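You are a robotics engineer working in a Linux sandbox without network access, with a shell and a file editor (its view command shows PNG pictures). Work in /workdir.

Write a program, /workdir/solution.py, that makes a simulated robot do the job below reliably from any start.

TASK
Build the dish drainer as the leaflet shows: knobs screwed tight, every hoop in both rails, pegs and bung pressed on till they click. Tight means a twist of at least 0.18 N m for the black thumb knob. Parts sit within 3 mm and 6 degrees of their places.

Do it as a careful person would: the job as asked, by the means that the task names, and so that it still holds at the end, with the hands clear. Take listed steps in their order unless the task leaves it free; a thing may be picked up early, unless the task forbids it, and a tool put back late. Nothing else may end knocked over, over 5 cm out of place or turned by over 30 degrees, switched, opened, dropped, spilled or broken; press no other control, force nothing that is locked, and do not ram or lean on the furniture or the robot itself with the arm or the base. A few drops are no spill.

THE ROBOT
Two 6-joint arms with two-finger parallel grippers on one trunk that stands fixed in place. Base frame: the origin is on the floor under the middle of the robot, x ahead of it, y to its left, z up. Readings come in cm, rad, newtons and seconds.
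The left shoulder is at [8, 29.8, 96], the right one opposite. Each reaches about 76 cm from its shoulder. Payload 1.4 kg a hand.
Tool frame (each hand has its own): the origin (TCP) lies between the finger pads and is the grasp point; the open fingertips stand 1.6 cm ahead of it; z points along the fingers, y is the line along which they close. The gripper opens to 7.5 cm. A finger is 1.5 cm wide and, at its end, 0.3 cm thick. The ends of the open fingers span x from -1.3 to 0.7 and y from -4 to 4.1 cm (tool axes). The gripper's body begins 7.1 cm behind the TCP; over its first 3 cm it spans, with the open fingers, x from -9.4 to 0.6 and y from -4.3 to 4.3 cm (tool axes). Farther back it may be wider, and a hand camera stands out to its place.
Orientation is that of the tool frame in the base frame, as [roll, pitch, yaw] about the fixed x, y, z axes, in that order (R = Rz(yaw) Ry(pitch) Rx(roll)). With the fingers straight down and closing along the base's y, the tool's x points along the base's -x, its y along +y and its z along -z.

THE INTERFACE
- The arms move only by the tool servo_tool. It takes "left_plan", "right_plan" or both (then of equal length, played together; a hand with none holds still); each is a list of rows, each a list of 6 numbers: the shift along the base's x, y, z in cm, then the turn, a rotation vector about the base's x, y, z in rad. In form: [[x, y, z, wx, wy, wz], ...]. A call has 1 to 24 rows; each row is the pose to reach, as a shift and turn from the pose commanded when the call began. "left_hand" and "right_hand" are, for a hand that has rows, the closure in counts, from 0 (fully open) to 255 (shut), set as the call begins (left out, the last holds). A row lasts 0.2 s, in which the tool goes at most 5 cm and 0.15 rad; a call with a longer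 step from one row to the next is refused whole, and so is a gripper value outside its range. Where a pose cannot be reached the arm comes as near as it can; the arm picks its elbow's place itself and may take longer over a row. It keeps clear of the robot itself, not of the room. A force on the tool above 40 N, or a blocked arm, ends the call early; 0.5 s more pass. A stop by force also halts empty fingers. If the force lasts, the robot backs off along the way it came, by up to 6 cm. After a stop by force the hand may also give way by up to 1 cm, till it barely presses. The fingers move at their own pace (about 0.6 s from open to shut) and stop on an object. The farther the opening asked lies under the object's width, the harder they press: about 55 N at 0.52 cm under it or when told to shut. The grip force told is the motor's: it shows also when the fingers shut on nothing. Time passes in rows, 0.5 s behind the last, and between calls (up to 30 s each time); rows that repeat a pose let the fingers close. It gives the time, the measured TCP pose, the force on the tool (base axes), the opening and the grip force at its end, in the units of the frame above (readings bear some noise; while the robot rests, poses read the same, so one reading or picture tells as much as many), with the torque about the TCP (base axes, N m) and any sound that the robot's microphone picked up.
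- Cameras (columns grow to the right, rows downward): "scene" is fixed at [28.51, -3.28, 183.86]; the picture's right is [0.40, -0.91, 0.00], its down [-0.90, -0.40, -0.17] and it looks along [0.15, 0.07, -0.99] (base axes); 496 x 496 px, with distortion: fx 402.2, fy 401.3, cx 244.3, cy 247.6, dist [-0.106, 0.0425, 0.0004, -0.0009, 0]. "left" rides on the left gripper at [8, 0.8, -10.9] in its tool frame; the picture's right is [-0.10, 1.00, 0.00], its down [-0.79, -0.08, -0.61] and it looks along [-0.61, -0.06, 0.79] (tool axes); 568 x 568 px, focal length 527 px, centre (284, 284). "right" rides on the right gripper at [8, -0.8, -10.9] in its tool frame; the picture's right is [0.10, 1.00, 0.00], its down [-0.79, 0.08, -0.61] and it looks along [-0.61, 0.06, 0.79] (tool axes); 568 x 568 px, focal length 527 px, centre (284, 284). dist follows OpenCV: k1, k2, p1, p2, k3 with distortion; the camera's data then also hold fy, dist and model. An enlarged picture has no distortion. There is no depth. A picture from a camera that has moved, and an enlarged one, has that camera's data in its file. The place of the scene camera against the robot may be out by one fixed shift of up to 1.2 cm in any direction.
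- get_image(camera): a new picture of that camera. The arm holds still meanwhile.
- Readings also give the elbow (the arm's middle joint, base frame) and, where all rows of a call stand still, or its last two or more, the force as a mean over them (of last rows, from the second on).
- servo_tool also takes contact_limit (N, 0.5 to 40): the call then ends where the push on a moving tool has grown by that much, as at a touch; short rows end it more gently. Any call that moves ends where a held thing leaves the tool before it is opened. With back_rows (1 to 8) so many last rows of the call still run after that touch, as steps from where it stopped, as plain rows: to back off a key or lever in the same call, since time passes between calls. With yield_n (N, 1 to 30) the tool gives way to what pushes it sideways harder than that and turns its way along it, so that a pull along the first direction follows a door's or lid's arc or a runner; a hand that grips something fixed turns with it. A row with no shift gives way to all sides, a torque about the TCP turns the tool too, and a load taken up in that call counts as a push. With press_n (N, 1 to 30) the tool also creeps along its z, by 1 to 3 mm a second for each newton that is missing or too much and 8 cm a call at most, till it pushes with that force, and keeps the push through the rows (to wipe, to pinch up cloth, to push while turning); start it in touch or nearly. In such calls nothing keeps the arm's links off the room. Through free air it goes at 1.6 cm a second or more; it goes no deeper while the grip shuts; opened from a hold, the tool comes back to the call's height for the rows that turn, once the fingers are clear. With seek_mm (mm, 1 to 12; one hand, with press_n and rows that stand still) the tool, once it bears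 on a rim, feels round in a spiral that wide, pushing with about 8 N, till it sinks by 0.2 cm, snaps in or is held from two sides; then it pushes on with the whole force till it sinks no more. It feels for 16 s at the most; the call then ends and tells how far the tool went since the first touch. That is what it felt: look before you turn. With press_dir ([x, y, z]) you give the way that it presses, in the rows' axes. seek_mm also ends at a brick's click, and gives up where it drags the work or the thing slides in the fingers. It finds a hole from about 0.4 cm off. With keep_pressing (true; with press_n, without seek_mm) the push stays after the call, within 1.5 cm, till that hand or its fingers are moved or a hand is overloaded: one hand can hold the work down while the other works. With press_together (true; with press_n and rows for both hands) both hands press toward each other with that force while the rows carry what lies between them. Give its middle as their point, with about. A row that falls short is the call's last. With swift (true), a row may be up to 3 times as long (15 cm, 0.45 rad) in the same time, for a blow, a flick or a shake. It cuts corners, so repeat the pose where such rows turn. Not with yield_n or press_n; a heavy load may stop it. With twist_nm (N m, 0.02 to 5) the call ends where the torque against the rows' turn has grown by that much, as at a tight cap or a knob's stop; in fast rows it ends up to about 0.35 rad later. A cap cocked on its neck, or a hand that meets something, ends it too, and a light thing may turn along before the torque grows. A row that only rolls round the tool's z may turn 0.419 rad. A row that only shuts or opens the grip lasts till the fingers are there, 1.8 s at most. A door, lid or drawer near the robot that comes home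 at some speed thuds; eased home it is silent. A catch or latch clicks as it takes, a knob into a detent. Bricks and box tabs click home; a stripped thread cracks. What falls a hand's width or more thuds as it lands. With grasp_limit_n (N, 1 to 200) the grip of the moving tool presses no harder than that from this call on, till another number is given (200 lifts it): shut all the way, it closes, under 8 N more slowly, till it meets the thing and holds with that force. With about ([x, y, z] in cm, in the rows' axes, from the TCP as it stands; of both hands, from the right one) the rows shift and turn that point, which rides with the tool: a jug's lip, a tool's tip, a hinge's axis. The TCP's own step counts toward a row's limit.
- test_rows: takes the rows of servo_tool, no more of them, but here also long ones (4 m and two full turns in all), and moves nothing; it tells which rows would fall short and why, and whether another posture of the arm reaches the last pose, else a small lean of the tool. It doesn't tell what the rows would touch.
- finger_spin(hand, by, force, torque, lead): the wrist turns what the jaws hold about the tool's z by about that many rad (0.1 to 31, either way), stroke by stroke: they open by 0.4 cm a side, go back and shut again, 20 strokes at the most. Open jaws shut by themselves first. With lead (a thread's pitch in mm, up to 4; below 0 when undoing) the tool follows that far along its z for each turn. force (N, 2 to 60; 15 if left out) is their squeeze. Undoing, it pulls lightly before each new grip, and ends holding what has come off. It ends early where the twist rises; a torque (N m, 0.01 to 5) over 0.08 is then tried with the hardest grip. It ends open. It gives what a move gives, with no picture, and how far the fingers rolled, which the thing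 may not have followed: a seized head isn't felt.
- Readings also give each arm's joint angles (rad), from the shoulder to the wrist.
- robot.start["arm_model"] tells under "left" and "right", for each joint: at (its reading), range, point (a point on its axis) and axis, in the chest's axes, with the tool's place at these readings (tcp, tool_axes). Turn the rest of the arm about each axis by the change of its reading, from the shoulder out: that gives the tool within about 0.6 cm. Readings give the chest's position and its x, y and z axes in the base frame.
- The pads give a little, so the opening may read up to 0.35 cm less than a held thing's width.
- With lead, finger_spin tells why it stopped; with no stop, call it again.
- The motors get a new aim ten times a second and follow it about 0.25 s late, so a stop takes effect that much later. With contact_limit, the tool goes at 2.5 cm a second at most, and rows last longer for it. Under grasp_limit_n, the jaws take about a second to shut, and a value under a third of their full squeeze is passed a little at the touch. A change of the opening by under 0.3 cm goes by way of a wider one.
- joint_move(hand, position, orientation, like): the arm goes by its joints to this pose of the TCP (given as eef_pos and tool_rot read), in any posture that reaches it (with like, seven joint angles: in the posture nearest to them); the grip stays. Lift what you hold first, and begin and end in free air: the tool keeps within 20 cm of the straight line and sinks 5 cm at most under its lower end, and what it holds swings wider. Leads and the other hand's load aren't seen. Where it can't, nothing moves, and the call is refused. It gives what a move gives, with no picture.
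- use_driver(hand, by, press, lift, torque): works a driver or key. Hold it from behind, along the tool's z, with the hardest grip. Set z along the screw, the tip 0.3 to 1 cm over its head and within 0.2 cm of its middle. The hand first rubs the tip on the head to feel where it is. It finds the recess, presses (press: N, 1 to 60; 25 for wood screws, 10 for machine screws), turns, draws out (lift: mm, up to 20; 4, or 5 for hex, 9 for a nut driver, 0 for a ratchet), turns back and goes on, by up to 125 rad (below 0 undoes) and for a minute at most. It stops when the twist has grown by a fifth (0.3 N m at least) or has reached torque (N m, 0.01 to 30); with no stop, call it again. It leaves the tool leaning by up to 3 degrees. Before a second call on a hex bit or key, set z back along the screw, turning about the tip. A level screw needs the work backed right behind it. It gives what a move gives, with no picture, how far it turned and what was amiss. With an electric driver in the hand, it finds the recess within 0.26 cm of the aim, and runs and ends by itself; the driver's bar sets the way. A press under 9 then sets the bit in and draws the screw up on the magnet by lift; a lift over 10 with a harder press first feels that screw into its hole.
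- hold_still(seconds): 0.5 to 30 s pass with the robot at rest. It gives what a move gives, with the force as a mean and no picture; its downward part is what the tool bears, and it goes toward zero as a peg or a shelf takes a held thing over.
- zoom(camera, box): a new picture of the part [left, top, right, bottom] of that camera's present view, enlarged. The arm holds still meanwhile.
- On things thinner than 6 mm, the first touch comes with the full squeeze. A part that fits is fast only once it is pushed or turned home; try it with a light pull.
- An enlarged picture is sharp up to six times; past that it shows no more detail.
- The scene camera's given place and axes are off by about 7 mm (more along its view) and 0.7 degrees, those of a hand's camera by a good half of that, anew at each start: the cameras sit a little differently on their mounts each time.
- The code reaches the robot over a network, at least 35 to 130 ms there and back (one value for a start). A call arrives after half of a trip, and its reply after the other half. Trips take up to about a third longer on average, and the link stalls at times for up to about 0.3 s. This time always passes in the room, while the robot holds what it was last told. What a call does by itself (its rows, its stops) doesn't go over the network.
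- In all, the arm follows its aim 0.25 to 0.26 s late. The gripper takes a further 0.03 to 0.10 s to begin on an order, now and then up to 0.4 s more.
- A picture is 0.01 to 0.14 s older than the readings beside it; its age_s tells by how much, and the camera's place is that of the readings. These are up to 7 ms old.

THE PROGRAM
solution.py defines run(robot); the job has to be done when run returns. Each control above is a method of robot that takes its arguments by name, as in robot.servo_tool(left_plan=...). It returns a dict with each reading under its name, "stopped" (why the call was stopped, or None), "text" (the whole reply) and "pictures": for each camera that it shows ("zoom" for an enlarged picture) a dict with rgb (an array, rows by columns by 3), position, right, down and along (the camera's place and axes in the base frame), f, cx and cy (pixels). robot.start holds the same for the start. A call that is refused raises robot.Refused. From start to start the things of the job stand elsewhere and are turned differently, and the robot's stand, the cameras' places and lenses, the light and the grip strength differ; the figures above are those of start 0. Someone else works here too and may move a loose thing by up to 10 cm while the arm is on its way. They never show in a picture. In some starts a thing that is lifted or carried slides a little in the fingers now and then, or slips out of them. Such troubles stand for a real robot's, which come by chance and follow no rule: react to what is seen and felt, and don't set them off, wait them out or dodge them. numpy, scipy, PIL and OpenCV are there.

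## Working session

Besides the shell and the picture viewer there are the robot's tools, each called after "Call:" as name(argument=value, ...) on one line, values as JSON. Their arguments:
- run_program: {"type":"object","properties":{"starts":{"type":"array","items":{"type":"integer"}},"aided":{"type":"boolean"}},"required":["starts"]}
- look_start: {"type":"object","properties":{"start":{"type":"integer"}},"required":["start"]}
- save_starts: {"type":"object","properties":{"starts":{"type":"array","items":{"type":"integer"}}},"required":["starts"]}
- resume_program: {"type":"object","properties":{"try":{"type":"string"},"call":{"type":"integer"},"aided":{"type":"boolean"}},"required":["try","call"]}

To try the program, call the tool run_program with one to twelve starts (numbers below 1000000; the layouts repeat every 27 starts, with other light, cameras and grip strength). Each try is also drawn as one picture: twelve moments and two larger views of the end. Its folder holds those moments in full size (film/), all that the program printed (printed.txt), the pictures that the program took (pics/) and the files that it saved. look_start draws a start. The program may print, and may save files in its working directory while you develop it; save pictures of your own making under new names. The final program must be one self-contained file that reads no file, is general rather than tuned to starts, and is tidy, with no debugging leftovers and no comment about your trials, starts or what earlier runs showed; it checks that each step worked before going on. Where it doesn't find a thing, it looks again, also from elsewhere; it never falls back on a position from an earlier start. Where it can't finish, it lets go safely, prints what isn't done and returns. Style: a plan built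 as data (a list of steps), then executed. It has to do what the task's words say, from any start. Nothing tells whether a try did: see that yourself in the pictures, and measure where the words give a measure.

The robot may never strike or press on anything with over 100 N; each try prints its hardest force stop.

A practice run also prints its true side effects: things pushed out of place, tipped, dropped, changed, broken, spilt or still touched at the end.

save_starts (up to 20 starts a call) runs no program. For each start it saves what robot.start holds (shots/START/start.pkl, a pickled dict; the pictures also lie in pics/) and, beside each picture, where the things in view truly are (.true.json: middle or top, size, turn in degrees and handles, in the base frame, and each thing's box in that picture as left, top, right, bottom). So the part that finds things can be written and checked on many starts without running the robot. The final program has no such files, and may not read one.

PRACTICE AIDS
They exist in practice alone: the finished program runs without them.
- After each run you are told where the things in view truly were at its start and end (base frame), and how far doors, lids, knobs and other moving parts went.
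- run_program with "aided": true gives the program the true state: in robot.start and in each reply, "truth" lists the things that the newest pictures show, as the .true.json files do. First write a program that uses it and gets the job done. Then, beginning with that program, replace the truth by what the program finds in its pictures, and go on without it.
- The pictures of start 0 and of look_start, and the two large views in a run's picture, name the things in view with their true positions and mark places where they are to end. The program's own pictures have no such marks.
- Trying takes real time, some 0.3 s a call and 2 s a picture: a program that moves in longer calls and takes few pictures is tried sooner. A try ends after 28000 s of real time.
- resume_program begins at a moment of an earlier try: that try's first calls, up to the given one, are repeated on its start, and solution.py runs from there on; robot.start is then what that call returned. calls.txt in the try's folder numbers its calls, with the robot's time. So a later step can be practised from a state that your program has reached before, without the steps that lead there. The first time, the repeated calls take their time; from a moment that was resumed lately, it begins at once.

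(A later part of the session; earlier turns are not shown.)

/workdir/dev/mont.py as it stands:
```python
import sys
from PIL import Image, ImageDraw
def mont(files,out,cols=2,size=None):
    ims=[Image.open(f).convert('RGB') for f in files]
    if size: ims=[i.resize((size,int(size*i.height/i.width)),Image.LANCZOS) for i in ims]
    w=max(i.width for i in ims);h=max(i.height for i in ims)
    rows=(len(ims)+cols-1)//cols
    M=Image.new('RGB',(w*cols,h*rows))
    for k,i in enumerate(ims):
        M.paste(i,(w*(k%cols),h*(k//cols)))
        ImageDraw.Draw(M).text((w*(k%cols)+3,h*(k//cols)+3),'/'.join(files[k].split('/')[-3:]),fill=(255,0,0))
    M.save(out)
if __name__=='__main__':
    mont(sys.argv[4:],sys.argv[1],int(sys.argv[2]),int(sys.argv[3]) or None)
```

```bash
cd /workdir; cut -c1-150 runs/004_start0/printed.txt | sed 's/  */ /g'; ls -la runs/004_start0
```

```text
left [45 15 92] err [ 0.43 0.04 -0.05] [-0.1 -1.1 -0.6] F [-6.1, 1.5, -1.3] None [] 0.94 1.8
time_s: 1.8
left_eef_pos: [45.43, 15.04, 91.95]
left_tool_rot: [-3.14, 0.019, 3.131]
left_contact_force: [-6.1, 1.5, -1.3]
left_torque: [0.03, 0.0, -0.02]
left_gripper_width: 7.49
left_grasp_force: 0.1
left_joint angles: [0.332, 0.785, 0.0, 0.969, 1.368, 1.574, 0.321]
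left_elbow: [25.51, 23.43, 114.68]
right_eef_pos: [29.84, -39.25, 96.04]
right_tool_rot: [-3.135, -0.01, 3.131]
right_contact_force: [0.3, 0.1, -0.3]
right_torque: [-0.04, 0.01, 0.01]
right_gripper_width: 7.5
right_grasp_force: 0.0
right_joint angles: [-0.312, 0.106, 0.0, 1.792, 1.25, 1.58, -0.302]
right_elbow: [10.83, -31.57, 122.1]
left joints allow a turn about the tool's z of: [2.443, -1.745]
chest position: [-0.0, 0.0, 96.0]
chest axes: [[1.0, 0.0, 0.0], [0.0, 1.0, 0.0], [0.0, 0.0, 1.0]]
taken dict_keys(['stopped', 'text', 'taken', 'truth', 'pictures'])
left [45.1 15. 92. ] err [0.08 0.05 0.04] [ 0.1 -0.3 -0.3] F [-11.3, 5.2, -3.2] None [] 0.6 2.8
left [45.2 15. 92. ] err [0.07 0.06 0.09] [ 0.1 -0.3 -0.3] F [-10.7, 4.9, -2.5] None [] 0.52 3.6
left [45.3 15. 92. ] err [ 0.08 -0.02 0.11] [ 0.1 -0.3 -0.3] F [-11.2, 4.5, -2.3] None [] 0.53 4.4
left [45.4 15. 92. ] err [0.07 0. 0.11] [ 0.1 -0.3 -0.3] F [-11.3, 4.4, -3.1] None [] 0.44 5.2
left [45.5 15. 92. ] err [ 0.06 -0.02 0.12] [ 0.1 -0.3 -0.2] F [-10.7, 4.2, -2.5] None [] 0.69 6.0
left [45.6 15. 92. ] err [0.06 0.01 0.14] [ 0.1 -0.4 -0.2] F [-11.2, 4.1, -3.0] None [] 0.51 6.9
left [45.7 15. 92. ] err [ 0.09 -0.01 0.05] [ 0.1 -0.3 -0.1] F [-11.7, 2.9, -2.2] None [] 0.43 7.7
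left [45.8 15. 92. ] err [ 0.05 -0.02 0.04] [ 0.1 -0.3 -0.1] F [-11.9, 4.5, -2.7] None [] 0.51 8.5
left [45.7 15. 92. ] err [0.1 0. 0.03] [ 0.1 -0.2 -0.1] F [2.1, -0.6, 1.6] None [] 0.55 9.4
left [45.6 15. 92. ] err [ 0.01 0. -0.1 ] [ 0.3 0.1 -0.2] F [9.7, -3.2, 1.6] None [] 0.38 10.2
left [45.5 15. 92. ] err [ 0.01 0. -0.18] [ 0.3 0.4 -0.2] F [11.1, -4.4, 0.9] None [] 0.47 11.0
left [45.4 15. 92. ] err [-0.1 0.04 -0.3 ] [ 0.4 0.7 -0.3] F [12.1, -4.2, 2.0] None [] 0.66 11.8
left [45.3 15. 92. ] err [-0.14 0.14 -0.18] [ 0.4 0.6 -0.2] F [11.5, -4.4, 1.8] None [] 0.47 12.6
left [45.2 15. 92. ] err [-0.08 0.11 -0.17] [ 0.4 0.6 -0.3] F [11.8, -4.1, 1.9] None [] 0.38 13.4
left [45.1 15. 92. ] err [-0.06 0.1 -0.17] [ 0.4 0.6 -0.3] F [11.7, -3.3, 1.9] None [] 0.44 14.2
left [45. 15. 92.] err [-0.07 0.12 -0.15] [ 0.4 0.6 -0.3] F [12.0, -2.9, 1.9] None [] 0.45 15.0
left [45. 15.1 92. ] err [-0.09 0.05 -0.22] [ 0.4 0.6 -0.3] F [11.4, -3.5, 1.0] None [] 0.41 15.8
left [45. 15.2 92. ] err [-0.15 0.02 -0.21] [ 0.4 0.7 -0.2] F [11.4, -3.7, 1.9] None [] 0.39 16.7
left [45. 15.3 92. ] err [-0.1 0.03 -0.21] [ 0.4 0.6 -0. ] F [7.6, -2.6, 0.3] None [] 0.67 17.5
left [45. 15.4 92. ] err [-0.17 -0.04 -0.21] [ 0.4 0.7 -0. ] F [11.7, -4.4, 1.7] None [] 0.39 18.3
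left [45. 15.5 92. ] err [-0.12 -0.04 -0.22] [0.4 0.6 0.1] F [8.7, -2.5, 1.2] None [] 0.55 19.1
left [45. 15.6 92. ] err [-0.09 -0.04 -0.22] [0.4 0.6 0.2] F [8.4, -3.6, 0.9] None [] 0.45 19.9
left [45. 15.7 92. ] err [-0.09 -0.01 -0.21] [0.4 0.6 0.4] F [12.0, -4.8, 1.5] None [] 0.43 20.7
left [45. 15.8 92. ] err [-0.12 -0.08 -0.2 ] [0.4 0.6 0.4] F [8.2, -4.0, 0.8] None [] 0.42 21.5
left [45. 15.7 92. ] err [-0.12 0.02 -0.2 ] [0.4 0.6 0.4] F [6.1, -2.2, -0.2] None [] 0.4 22.3
left [45. 15.6 92. ] err [-0.11 0.01 -0.16] [0.4 0.5 0.3] F [4.0, -0.7, 0.1] None [] 0.81 23.3
left [45. 15.5 92. ] err [-0.16 0.08 -0.19] [0.4 0.5 0.2] F [8.9, -3.3, 0.3] None [] 0.43 24.2
left [45. 15.4 92. ] err [-0.04 0.11 -0.09] [0.3 0.3 0.2] F [-4.4, 3.3, -3.1] None [] 0.65 25.0
left [45. 15.3 92. ] err [0.03 0.07 0.02] [0.2 0. 0.1] F [-8.7, 3.9, -2.2] None [] 0.37 25.8
left [45. 15.2 92. ] err [0.04 0.1 0.02] [ 0.2 -0. -0. ] F [-6.6, 3.5, -2.0] None [] 0.37 26.6
left [45. 15.1 92. ] err [-0.01 0.12 0.02] [ 0.2 -0. -0.1] F [-6.4, 2.9, -2.6] None [] 0.41 27.5
left [45. 15. 92.] err [0.08 0.02 0.11] [ 0.1 -0.3 -0.3] F [-11.2, 4.6, -2.3] None [] 0.72 28.3
left [45. 15. 92.1] err [0.08 0.02 0.01] [ 0.1 -0.3 -0.3] F [-9.7, 5.1, -2.8] None [] 0.36 29.1
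left [45. 15. 92.2] err [0.11 0.02 0.14] [ 0.1 -0.4 -0.3] F [-10.9, 4.2, -2.1] None [] 0.65 30.2
left [45. 15. 92.3] err [0.11 0.01 0.08] [ 0.1 -0.3 -0.3] F [-10.9, 4.6, -2.4] None [] 0.4 31.0
left [45. 15. 92.4] err [0.06 0. 0.02] [ 0.1 -0.2 -0.3] F [-10.1, 3.6, -2.2] None [] 0.38 31.8
left [45. 15. 92.5] err [0.08 0.02 0.05] [ 0.1 -0.3 -0.3] F [-10.9, 4.4, -3.4] None [] 0.37 32.6
left [45. 15. 92.6] err [0.1 0.02 0.05] [ 0.1 -0.3 -0.3] F [-10.0, 5.1, -2.7] None [] 0.95 33.4
left [45. 15. 92.7] err [0.1 0.01 0.08] [ 0.1 -0.3 -0.3] F [-10.4, 3.9, -2.9] None [] 0.74 34.2
left [45. 15. 92.8] err [0.1 0.01 0.07] [ 0.1 -0.3 -0.3] F [-11.3, 4.3, -3.0] None [] 0.4 35.1
left [45. 15. 92.7] err [0.09 0. 0.15] [ 0.1 -0.3 -0.3] F [-0.4, 0.3, 2.7] None [] 0.37 35.9
left [45. 15. 92.6] err [0.08 0.03 0.14] [ 0.2 -0.1 -0.3] F [-4.0, 1.4, 0.3] None [] 0.41 36.8
left [45. 15. 92.5] err [0. 0.03 0.16] [ 0.2 0.1 -0.3] F [3.1, 0.0, 2.3] None [] 0.37 37.6
left [45. 15. 92.4] err [-0.09 0.1 0.1 ] [ 0.3 0.3 -0.3] F [4.3, -2.1, 1.4] None [] 0.66 38.4
left [45. 15. 92.3] err [-0.13 0.12 0.07] [ 0.4 0.4 -0.2] F [-3.0, 1.8, -1.0] None [] 0.77 39.2
left [45. 15. 92.2] err [-0.06 0.08 0.11] [ 0.3 0.3 -0.3] F [2.3, -0.9, 2.0] None [] 0.55 40.0
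left [45. 15. 92.1] err [-0.12 0.09 0.01] [ 0.4 0.4 -0.3] F [6.1, -2.0, 1.7] None [] 0.58 40.9
left [45. 15. 92.] err [-0.08 0.11 0.04] [ 0.3 0.3 -0.2] F [4.8, -1.5, 2.4] None [] 0.47 41.7
time_s: 44.3
left_eef_pos: [44.93, 15.1, 92.02]
left_tool_rot: [3.136, -0.005, 3.138]
left_contact_force: [4.1, -0.3, 1.1]
left_mean force: [4.51, -1.19, 1.87]
left_torque: [0.01, 0.06, -0.03]
left_gripper_width: 7.49
left_grasp_force: 0.1
left_joint angles: [0.333, 0.794, 0.0, 0.956, 1.398, 1.574, 0.328]
left_elbow: [25.72, 23.29, 114.64]
right_eef_pos: [29.85, -39.25, 96.05]
right_tool_rot: [-3.135, -0.01, 3.131]
right_contact_force: [0.2, -0.9, 0.0]
right_mean force: [0.09, 0.05, 0.05]
right_torque: [0.01, 0.01, -0.01]
right_gripper_width: 7.5
right_grasp_force: 0.2
right_joint angles: [-0.312, 0.106, 0.0, 1.792, 1.25, 1.58, -0.302]
right_elbow: [10.83, -31.57, 122.1]
chest position: [-0.0, 0.0, 96.0]
chest axes: [[1.0, 0.0, 0.0], [0.0, 1.0, 0.0], [0.0, 0.0, 1.0]]
left [50 15 90] err [-0.57 -0.1 0.31] [-0.3 -1.5 0.5] F [-10.0, 3.0, -1.4] None [] 1.41 45.3
left [56 15 86] err [-5.88 -0.13 3.87] [-0.5 -2.4 0.4] F [-12.9, 3.4, -2.7] None [] 0.96 46.2
left [56 15 88] err [-6.76 0.07 3.59] [ 0.4 0.3 -0.9] F [8.1, -2.5, 0.4] None [] 2.71 48.8
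left [56 15 88] err [-6.41 0.09 3.79] [-1.6 -1.3 80.8] F [-12.3, 4.0, -3.1] None [] 1.64 50.7
left [58 12 88] err [-8.18 2.7 3.7 ] [ -3. -1.3 107.3] F [-12.7, 3.2, -2.3] None [] 0.98 51.6
left [ 60 11 100] err [-10.36 3.81 -8.44] [ 2.3 -22. 17.2] F [9.1, -2.1, 1.2] None [] 0.84 52.5
left [52 2 86] err [-12.35 5.73 -7.62] [ -8.1 -13.7 18.5] F [-3.9, 1.3, 28.2] None [] 2.35 54.5
left [52 22 86] err [-9.86 3.51 -8.19] [ -4.7 -22.8 17.8] F [4.1, -0.2, 0.5] None [] 3.34 56.6
left [40 15 90] err [-10.47 3.76 -8.41] [ -4.1 -21.3 16.8] F [3.9, -1.8, -2.5] None [] 2.43 58.3
left [35 25 95] err [-8.69 0.98 -9.65] [ -9. -20.8 25.5] F [4.5, -1.4, 0.5] None [] 1.46 59.6
left [45 40 95] err [-9.32 1.05 -9.82] [-18.8 -9.2 24.1] F [-5.8, -3.5, -0.6] None [] 2.14 61.6
left [ 30 35 100] err [ -6.17 1.84 -10.69] [ -4.6 -21.5 10.9] F [4.4, 1.1, 1.6] None [] 2.16 63.7
right [50 0 90] err [-2.62 -7.61 0.95] [ 2.1 -4.1 0.4] F [-12.2, -6.0, -3.4] None [] 3.03 66.4
right [56 -2 84] err [-6. -5.89 4.8 ] [ 3.1 -6.2 -0.8] F [-10.4, -4.1, -4.2] None [] 1.04 67.6
right [56 -2 86] err [-7.06 -6.41 2.88] [ 4.2 -3.3 -50. ] F [9.3, 3.5, -2.1] None [] 1.02 68.7
right [56 -2 86] err [-8.97 -7.33 3.18] [ -0.8 0.4 -34.6] F [9.6, 3.4, -0.3] None [] 3.84 72.2
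right [58 2 88] err [-7.86 -8.65 1.92] [ 7.6 -1.2 -119.8] F [-9.9, -5.0, -4.5] None [] 2.84 74.7
right [ 60 5 100] err [ -9.84 -11.67 -9.99] [ -1.4 -24.9 -30.1] F [-6.8, -4.0, -5.0] None [] 0.99 75.7
right [52 10 86] err [-12.74 -12.81 -9.21] [ 13.7 -13.6 -30.8] F [1.3, 1.9, 14.6] None [] 2.26 77.6
right [52 20 86] err [-12.08 -19.45 -9.19] [ 10.8 -14.1 -34.5] F [4.9, 4.9, 2.7] stopped in row 4 (right hand): the force on the tool passed its limi
right [40 0 90] err [-12.44 -19.93 -9.54] [ -2.8 -16.4 -34.4] F [-0.2, 0.3, -2.8] None [] 2.67 81.1
right [ 35 -15 95] err [-10.46 -14.95 -11.09] [ 1.8 -17.5 -43.2] F [5.0, 1.2, 0.0] None [] 1.54 82.7
right [ 45 -25 95] err [-20.5 -5.12 -11.15] [ 8. -16.4 -81.3] F [-4.3, 1.8, -1.1] None [] 0.8 83.6
right [ 30 -35 100] err [ -5.5 4.89 -16.15] [ -1.3 -16.8 -21.7] F [-3.4, 0.9, -1.2] None [] 0.97 84.5
{'stopped': None, 'text': 'left hand would fall short: row 1 (row 1: the arm is stretched; short by 10.7 cm and 0.0 rad; no clear posture reaches the 
total 27804
drwxr-xr-x 4 agent agent     4096 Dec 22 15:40 .
drwxr-xr-x 4 agent agent     4096 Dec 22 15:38 ..
-rw-r--r-- 1 agent agent     2055 Jan  1  1970 calls.txt
drwxr-xr-x 2 agent agent     4096 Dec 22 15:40 film
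-rw-r--r-- 1 agent agent  1132746 Jan  1  1970 film.png
-rw-r--r-- 1 agent agent 27295775 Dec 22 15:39 log.pkl
drwxr-xr-x 2 agent agent     4096 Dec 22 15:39 pics
-rw-r--r-- 1 agent agent    11508 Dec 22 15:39 printed.txt
-rw-r--r-- 1 agent agent     2447 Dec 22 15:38 solution.py
```

```bash
cd /workdir; ls runs/004_start0/pics | grep png | tr '\n' ' '; python3 dev/mont.py tmp/a.png 3 0 runs/004_start0/pics/0{02,04,10}_left.png runs/004_start0/pics/0{14,15,16}_right.png
```

```text
000_left.png 000_right.png 000_scene.png 002_left.png 061_left.png 063_left.png 065_left.png 068_left.png 070_left.png 072_left.png 074_left.png 077_left.png 079_left.png 081_left.png 083_left.png 086_left.png 088_right.png 091_right.png 093_right.png 095_right.png 098_right.png 100_right.png 102_right.png 104_right.png 107_right.png 109_right.png 111_right.png 113_right.png Traceback (most recent call last):
  File "/workdir/dev/mont.py", line 14, in <module>
    mont(sys.argv[4:],sys.argv[1],int(sys.argv[2]),int(sys.argv[3]) or None)
    ~~~~^^^^^^^^^^^^^^^^^^^^^^^^^^^^^^^^^^^^^^^^^^^^^^^^^^^^^^^^^^^^^^^^^^^^
  File "/workdir/dev/mont.py", line 4, in mont
    ims=[Image.open(f).convert('RGB') for f in files]
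         ~~~~~~~~~~^^^
    fp = builtins.open(filename, "rb")
FileNotFoundError: [Errno 2] No such file or directory: 'runs/004_start0/pics/004_left.png'
```

View /workdir/tmp/a.png

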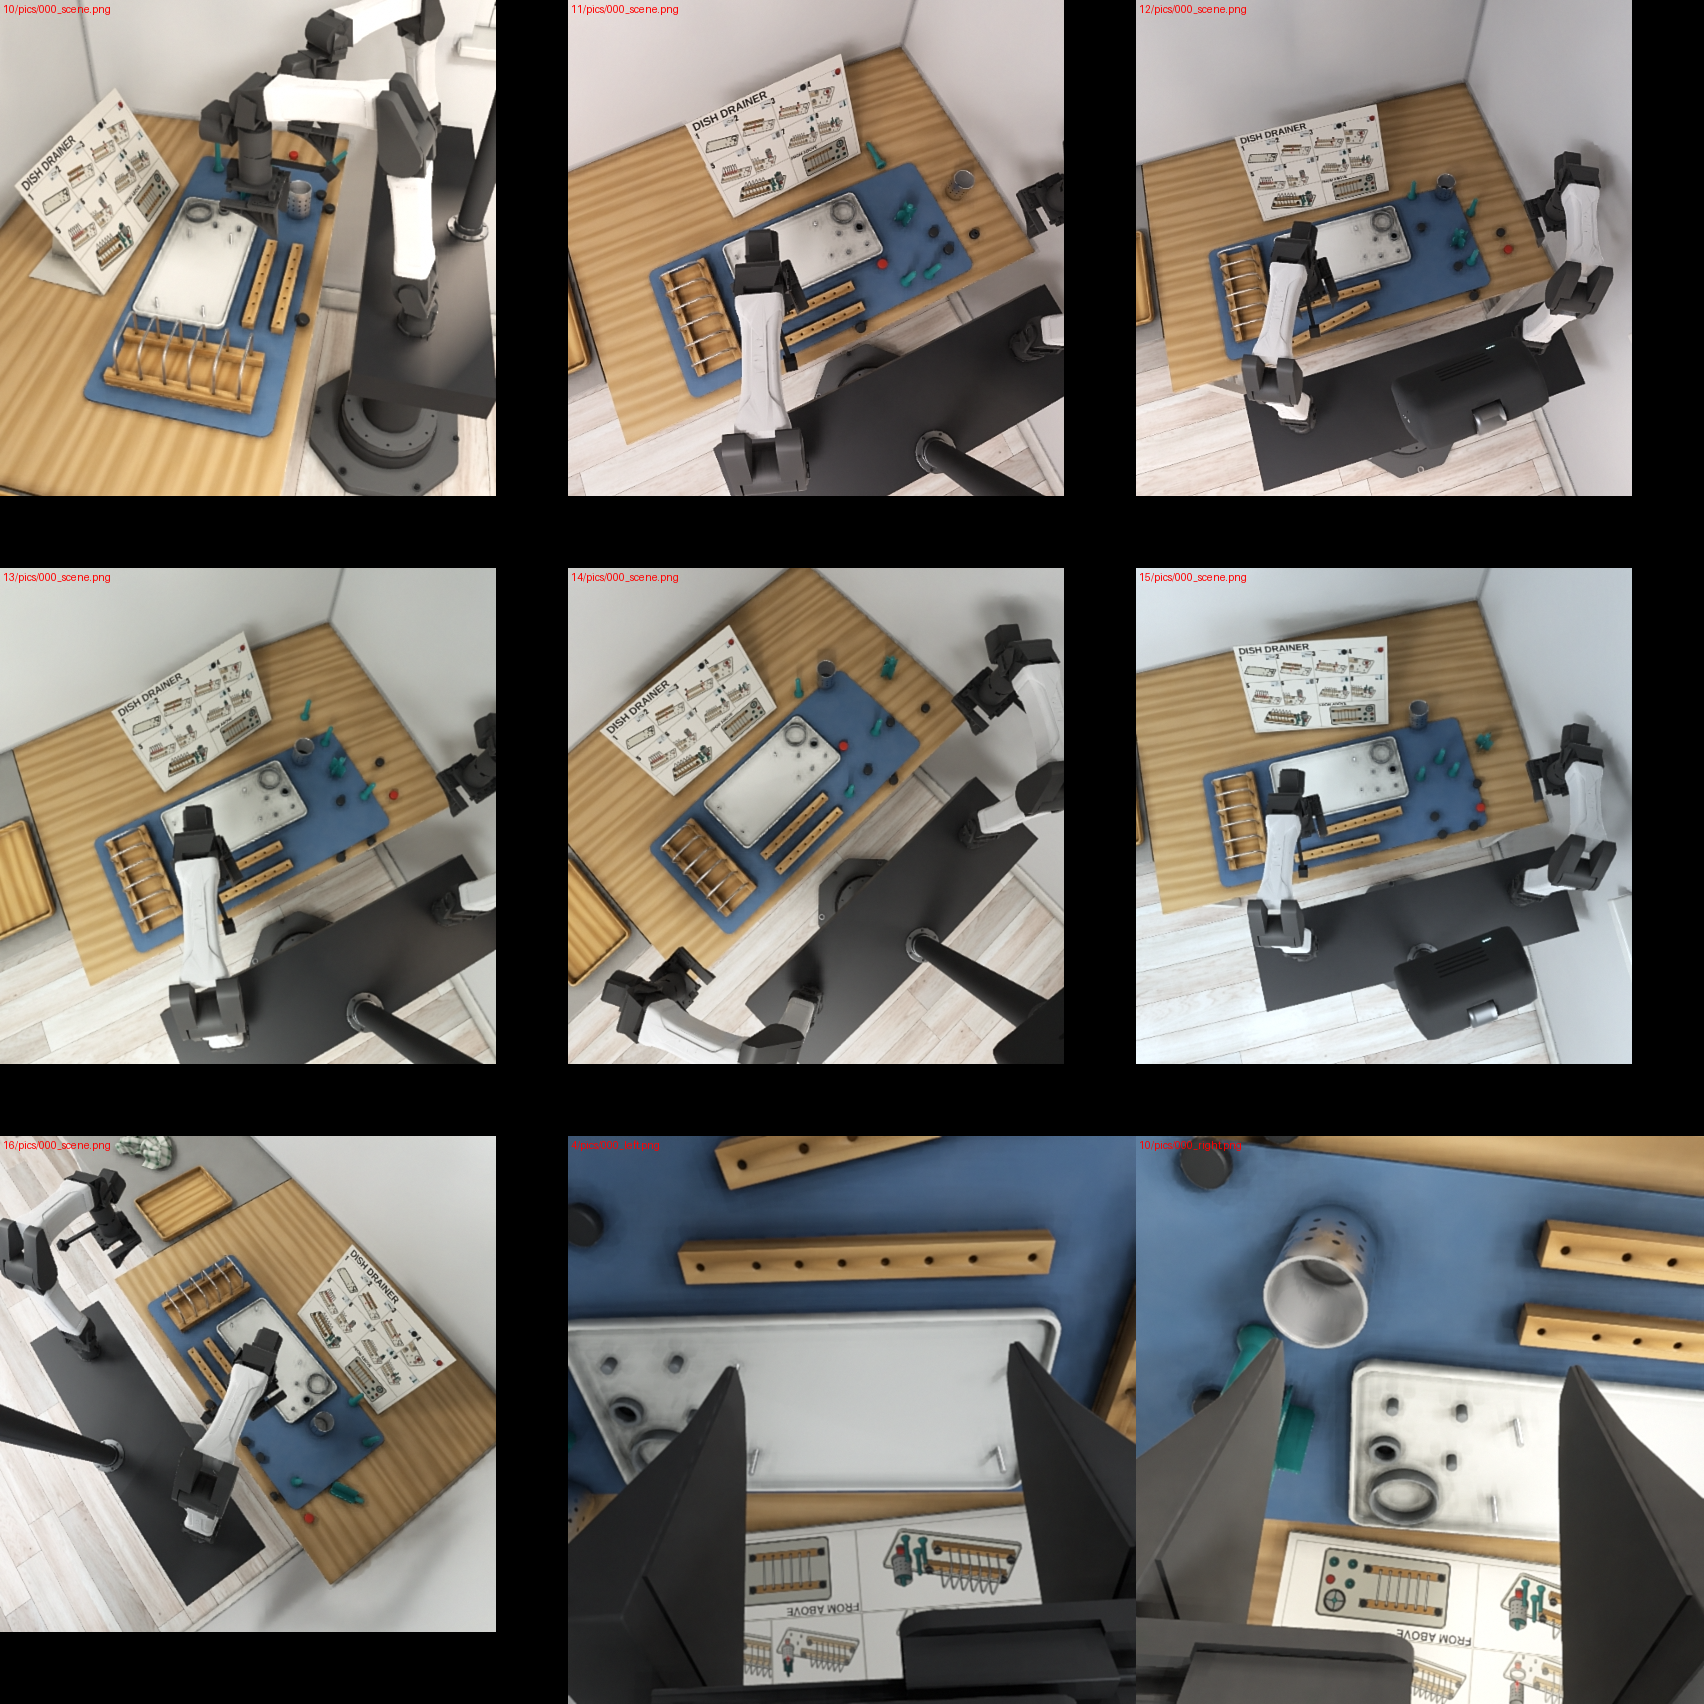

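```bash
cd /workdir; sed -i 's/^def mont(files,out,cols=2,size=None):/def mont(files,out,cols=2,size=None):\n    import os\n    if os.path.exists(out): os.remove(out)/' dev/mont.py
mkdir -p exp; cat > exp/core.py <<'EOF'
import numpy as np, pickle, time, cv2
from scipy.spatial.transform import Rotation as Ro
def rot(v): return cv2.Rodrigues(np.asarray(v,float))[0]
def rotvec(R): return Ro.from_matrix(R).as_rotvec()
def pose(p=(0,0,0),R=np.eye(3)):
    T=np.eye(4);T[:3,:3]=R;T[:3,3]=p;return T
inv=np.linalg.inv
def down(yaw=0,pitch=0,roll=0):
    y,p,r=np.radians([yaw,pitch,roll])
    return rot([0,0,y])@rot([r,0,0])@rot([0,np.pi-p,0])
class Chain:
    def __init__(s,m,chest):
        k=[0,1,3,4,5,6]
        s.at=np.array(m['at'])[k];s.range=np.array(m['range'])[k];s.pt=np.array(m['point'])[k]+chest;s.ax=np.array(m['axis'])[k]
        s.ax/=np.linalg.norm(s.ax,axis=1)[:,None]
        s.T0=pose(np.array(m['tcp'])+chest,Ro.from_matrix(np.array(m['tool_axes']).T).as_matrix())
    def fk(s,q,jac=False):
        T=np.eye(4);A=[];P=[]
        for a,p,d in zip(s.ax,s.pt,q-s.at):
            A.append(T[:3,:3]@a);P.append(T[:3,:3]@p+T[:3,3])
            R=rot(a*d);T=T@pose(p-R@p,R)
        T=T@s.T0
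        return (T,np.array(A),np.array(P)) if jac else T
    def ik(s,T,q=None):
        q=(s.at if q is None else q).copy()
        for i in range(60):
            F,A,P=s.fk(q,True)
            e=np.r_[T[:3,3]-F[:3,3],20*rotvec(T[:3,:3]@F[:3,:3].T)]
            if np.linalg.norm(e)<.01: return q
            J=np.r_[np.cross(A,F[:3,3]-P).T,20*A.T]
            d=np.linalg.solve(J.T@J+.5*np.eye(6),J.T@e);d*=min(1,.4/abs(d).max())
            lo=s.range[:,0]+.03;lo[2]=.45
            q=np.clip(q+d,lo,s.range[:,1]-.03)
class Bot:
    def __init__(s,robot):
        s.robot=robot;s.last=robot.start;s.log=[];s.rec('start',{},robot.start)
        s.chain={h:Chain(robot.start['arm_model'][h],np.array(robot.start['chest position'])) for h in('left','right')} if 'arm_model' in robot.start else None
        s.cmd={h:s.read(h) for h in('left','right')}
    def rec(s,n,k,r):
        d={a:b for a,b in r.items() if a!='pictures'}
        d['pictures']={c:{**{a:b for a,b in p.items() if a!='rgb'},'png':cv2.imencode('.png',p['rgb'])[1]} for c,p in r.get('pictures',{}).items()}
        s.log.append((n,k,d))
    def call(s,n,**k):
        r=getattr(s.robot,n)(**k);s.rec(n,k,r)
        if 'left_eef_pos' in r: s.last=r
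        return r
    def read(s,h): return pose(s.last[h+'_eef_pos'],Ro.from_euler('xyz',s.last[h+'_tool_rot']).as_matrix())
    def q(s,h): return np.array(s.last[h+'_joint angles'])[[0,1,3,4,5,6]]
    def go(s,h,T,v=4,hold=1,check=True,**k):
        T0=s.cmd[h];d=T[:3,3]-T0[:3,3];w=rotvec(T[:3,:3]@T0[:3,:3].T)
        n=int(max(np.linalg.norm(d)/v,np.linalg.norm(w)/.14))+1
        if n+hold>24:
            s.go(h,pose(T0[:3,3]+d/2,rot(w/2)@T0[:3,:3]),v,0,check,**k);return s.go(h,T,v,hold,check,**k)
        if check and s.chain:
            q=s.q(h)
            for i in range(1,n+1):
                q=s.chain[h].ik(pose(T0[:3,3]+d*i/n,rot(w*i/n)@T0[:3,:3]),q)
                if q is None: print('unreachable',h,T[:3,3]);return None
        rows=[list(d*i/n)+list(w*i/n) for i in range(1,n+1)];rows+=rows[-1:]*hold
        r=s.call('servo_tool',**{h+'_plan':rows},**k)
        s.cmd[h]=T.copy()
        extra={a:b for a,b in r.items() if a not in s.log[0][2] and a not in('truth',) and 'allow' not in a and 'mean' not in a}
        if r['stopped'] or extra or 'press_n' in k:
            print('  note',r['stopped'],extra)
            if r['stopped'] or 'press_n' in k or np.linalg.norm(s.read(h)[:3,3]-T[:3,3])>1.2: s.cmd[h]=s.read(h)
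        return r
    def grip(s,h,w,n=4,**k):
        return s.call('servo_tool',**{h+'_plan':[[0]*6]*n,h+'_hand':int(np.clip(255*(1-w/7.5),0,255))},**k)
    def save(s): pickle.dump(s.log,open('log.pkl','wb'))
EOF
cat > exp/e2.py <<'EOF'
def run(robot):
    b=Bot(robot)
    try:
        rng=np.random.default_rng(1)
        for h,sg in(('left',1),('right',-1)):
            b.go(h,pose([28,sg*35,98],down()))
        for h,sg in(('left',1),('right',-1)):
            for w in(5,2.7,1.2,0,7.5):
                r=b.grip(h,w);print(w,r[h+'_gripper_width'],r[h+'_grasp_force']);b.call('get_image',camera=h)
            n=0
            while n<26:
                p=[rng.uniform(28,56),rng.uniform(-15,32),rng.uniform(88,102)]
                T=pose(p,down(rng.uniform(-110,110),rng.uniform(-15,30),rng.uniform(-15,15)))
                c=T@[8,0,-10.9,1];a=T[:3,:3]@[-.5,0,.866]
                hit=c[:3]+a*(75-c[2])/a[2]
                if abs(hit[0]-48)>8 or abs(hit[1]-5)>14 or b.chain[h].ik(T) is None: continue
                if b.go(h,T,hold=3) is None: continue
                b.call('get_image',camera=h);n+=1
                if n%9==0:
                    for d in([.4,0,0],[-.4,0,0],[0,.4,0],[0,-.4,0]):
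                        b.go(h,pose(d)@T,hold=2);b.call('get_image',camera=h)
            b.go(h,pose([35,sg*10,95],down()));b.go(h,pose([28,sg*35,98],down()))
    finally: b.save()
EOF
cat exp/core.py exp/e2.py > solution.py; rm runs/004_start0/log.pkl; df -h . | tail -1
```

```text
/dev/vda        252G  1.4G   80G   2% /
```

Call:
run_program(starts=[9,36])

```text
start 9: the program ran to its end; ended at 201 s after 162 calls; force stops 0; side effects: none; picture: runs/005_start9/film.png
truly, at the start (base frame, cm): drainer base middle [51.9, 4.3, 76.5], turned -90.0 degrees; beech rail middle [31.4, 9.3, 75.7], turned -90.0 degrees; beech rail middle [37.4, 9.3, 75.7], turned -90.0 degrees; wire hoop middle [34.8, 35.3, 80.2], turned -90.0 degrees; wire hoop middle [39.4, 35.3, 80.2], turned -90.0 degrees; wire hoop middle [44.0, 35.3, 80.2], turned -90.0 degrees; wire hoop middle [48.6, 35.3, 80.2], turned -90.0 degrees; wire hoop middle [53.2, 35.3, 80.2], turned -90.0 degrees; wire hoop middle [57.8, 35.3, 80.2], turned -90.0 degrees; cutlery cup middle [42.2, -28.4, 78.7], turned -179.0 degrees; cutlery divider middle [56.3, -33.9, 79.6], turned -48.0 degrees; black thumb knob middle [27.1, -41.4, 74.9], turned 160.0 degrees; black thumb knob middle [44.6, -48.1, 74.9], turned -126.0 degrees; black thumb knob middle [28.8, -17.3, 75.6], turned -133.0 degrees; black thumb knob middle [38.9, -20.8, 75.6], turned 5.0 degrees; glass peg middle [33.9, -11.0, 79.4], turned 144.0 degrees
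truly, at the end (base frame, cm): drainer base middle [51.9, 4.3, 76.5], turned -90.0 degrees; beech rail middle [31.4, 9.3, 75.7], turned -90.0 degrees; beech rail middle [37.4, 9.3, 75.7], turned -90.0 degrees; wire hoop middle [34.8, 35.3, 80.2], turned -90.0 degrees; wire hoop middle [39.4, 35.3, 80.2], turned -90.0 degrees; wire hoop middle [44.0, 35.3, 80.2], turned -90.0 degrees; wire hoop middle [48.6, 35.3, 80.2], turned -90.0 degrees; wire hoop middle [53.2, 35.3, 80.2], turned -90.0 degrees; wire hoop middle [57.8, 35.3, 80.2], turned -90.0 degrees; cutlery cup middle [42.2, -28.4, 78.7], turned -179.0 degrees; cutlery divider middle [56.3, -33.9, 79.6], turned -48.0 degrees; black thumb knob middle [27.1, -41.4, 74.9], turned 160.0 degrees; black thumb knob middle [44.6, -48.1, 74.9], turned -126.0 degrees; black thumb knob middle [28.8, -17.3, 75.6], turned -133.0 degrees; black thumb knob middle [38.9, -20.8, 75.6], turned 5.0 degrees; glass peg middle [33.9, -11.0, 79.4], turned 144.0 degrees
5 4.99 0.1
2.7 2.71 0.1
1.2 1.23 0.0
0 0.02 41.6
7.5 7.44 0.1
5 5.02 0.1
2.7 2.69 0.1
1.2 1.21 0.0
0 0.0 42.1
7.5 7.51 0.0
unreachable right [37.62940197  0.6241814  92.25511241]
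unreachable right [ 45.63396986 -14.09984378  93.18379733]

start 36: the program ran to its end; ended at 209 s after 162 calls; force stops 0; side effects: none; picture: runs/005_start36/film.png
truly, at the start (base frame, cm): drainer base middle [51.9, 4.3, 76.5], turned -90.0 degrees; beech rail middle [31.4, 9.3, 75.7], turned -90.0 degrees; beech rail middle [37.4, 9.3, 75.7], turned -90.0 degrees; wire hoop middle [34.8, 35.3, 80.2], turned -90.0 degrees; wire hoop middle [39.4, 35.3, 80.2], turned -90.0 degrees; wire hoop middle [44.0, 35.3, 80.2], turned -90.0 degrees; wire hoop middle [48.6, 35.3, 80.2], turned -90.0 degrees; wire hoop middle [53.2, 35.3, 80.2], turned -90.0 degrees; wire hoop middle [57.8, 35.3, 80.2], turned -90.0 degrees; cutlery cup middle [42.2, -28.4, 78.7], turned -179.0 degrees; cutlery divider middle [56.3, -33.9, 79.6], turned -48.0 degrees; black thumb knob middle [27.1, -41.4, 74.9], turned 160.0 degrees; black thumb knob middle [44.6, -48.1, 74.9], turned -126.0 degrees; black thumb knob middle [28.8, -17.3, 75.6], turned -133.0 degrees; black thumb knob middle [38.9, -20.8, 75.6], turned 5.0 degrees; glass peg middle [33.9, -11.0, 79.4], turned 144.0 degrees
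truly, at the end (base frame, cm): drainer base middle [51.9, 4.3, 76.5], turned -90.0 degrees; beech rail middle [31.4, 9.3, 75.7], turned -90.0 degrees; beech rail middle [37.4, 9.3, 75.7], turned -90.0 degrees; wire hoop middle [34.8, 35.3, 80.2], turned -90.0 degrees; wire hoop middle [39.4, 35.3, 80.2], turned -90.0 degrees; wire hoop middle [44.0, 35.3, 80.2], turned -90.0 degrees; wire hoop middle [48.6, 35.3, 80.2], turned -90.0 degrees; wire hoop middle [53.2, 35.3, 80.2], turned -90.0 degrees; wire hoop middle [57.8, 35.3, 80.2], turned -90.0 degrees; cutlery cup middle [42.2, -28.4, 78.7], turned -179.0 degrees; cutlery divider middle [56.3, -33.9, 79.6], turned -48.0 degrees; black thumb knob middle [27.1, -41.4, 74.9], turned 160.0 degrees; black thumb knob middle [44.6, -48.1, 74.9], turned -126.0 degrees; black thumb knob middle [28.8, -17.3, 75.6], turned -133.0 degrees; black thumb knob middle [38.9, -20.8, 75.6], turned 5.0 degrees; glass peg middle [33.9, -11.0, 79.4], turned 144.0 degrees
5 4.98 0.0
2.7 2.71 0.0
1.2 1.19 0.1
0 0.0 41.4
7.5 7.48 0.1
5 5.0 0.0
2.7 2.74 0.0
1.2 1.19 0.1
0 0.0 41.8
7.5 7.49 0.1
unreachable right [37.62940197  0.6241814  92.25511241]
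unreachable right [ 45.63396986 -14.09984378  93.18379733]
```

```bash
cd /workdir; ls runs; grep -v unreach runs/*_start9/printed.txt | cut -c1-250 | head -30
```

```text
001_start0
004_start0
005_start36
005_start9
5 4.99 0.1
2.7 2.71 0.1
1.2 1.23 0.0
0 0.02 41.6
7.5 7.44 0.1
5 5.02 0.1
2.7 2.69 0.1
1.2 1.21 0.0
0 0.0 42.1
7.5 7.51 0.0
```

```bash
cd /workdir; f=($(ls runs/005_start9/pics/*.png)); echo ${#f[@]}; python3 dev/mont.py tmp/a.png 3 0 ${f[4]} ${f[6]} ${f[9]} ${f[14]} ${f[50]} ${f[54]}
```

```text
81
```

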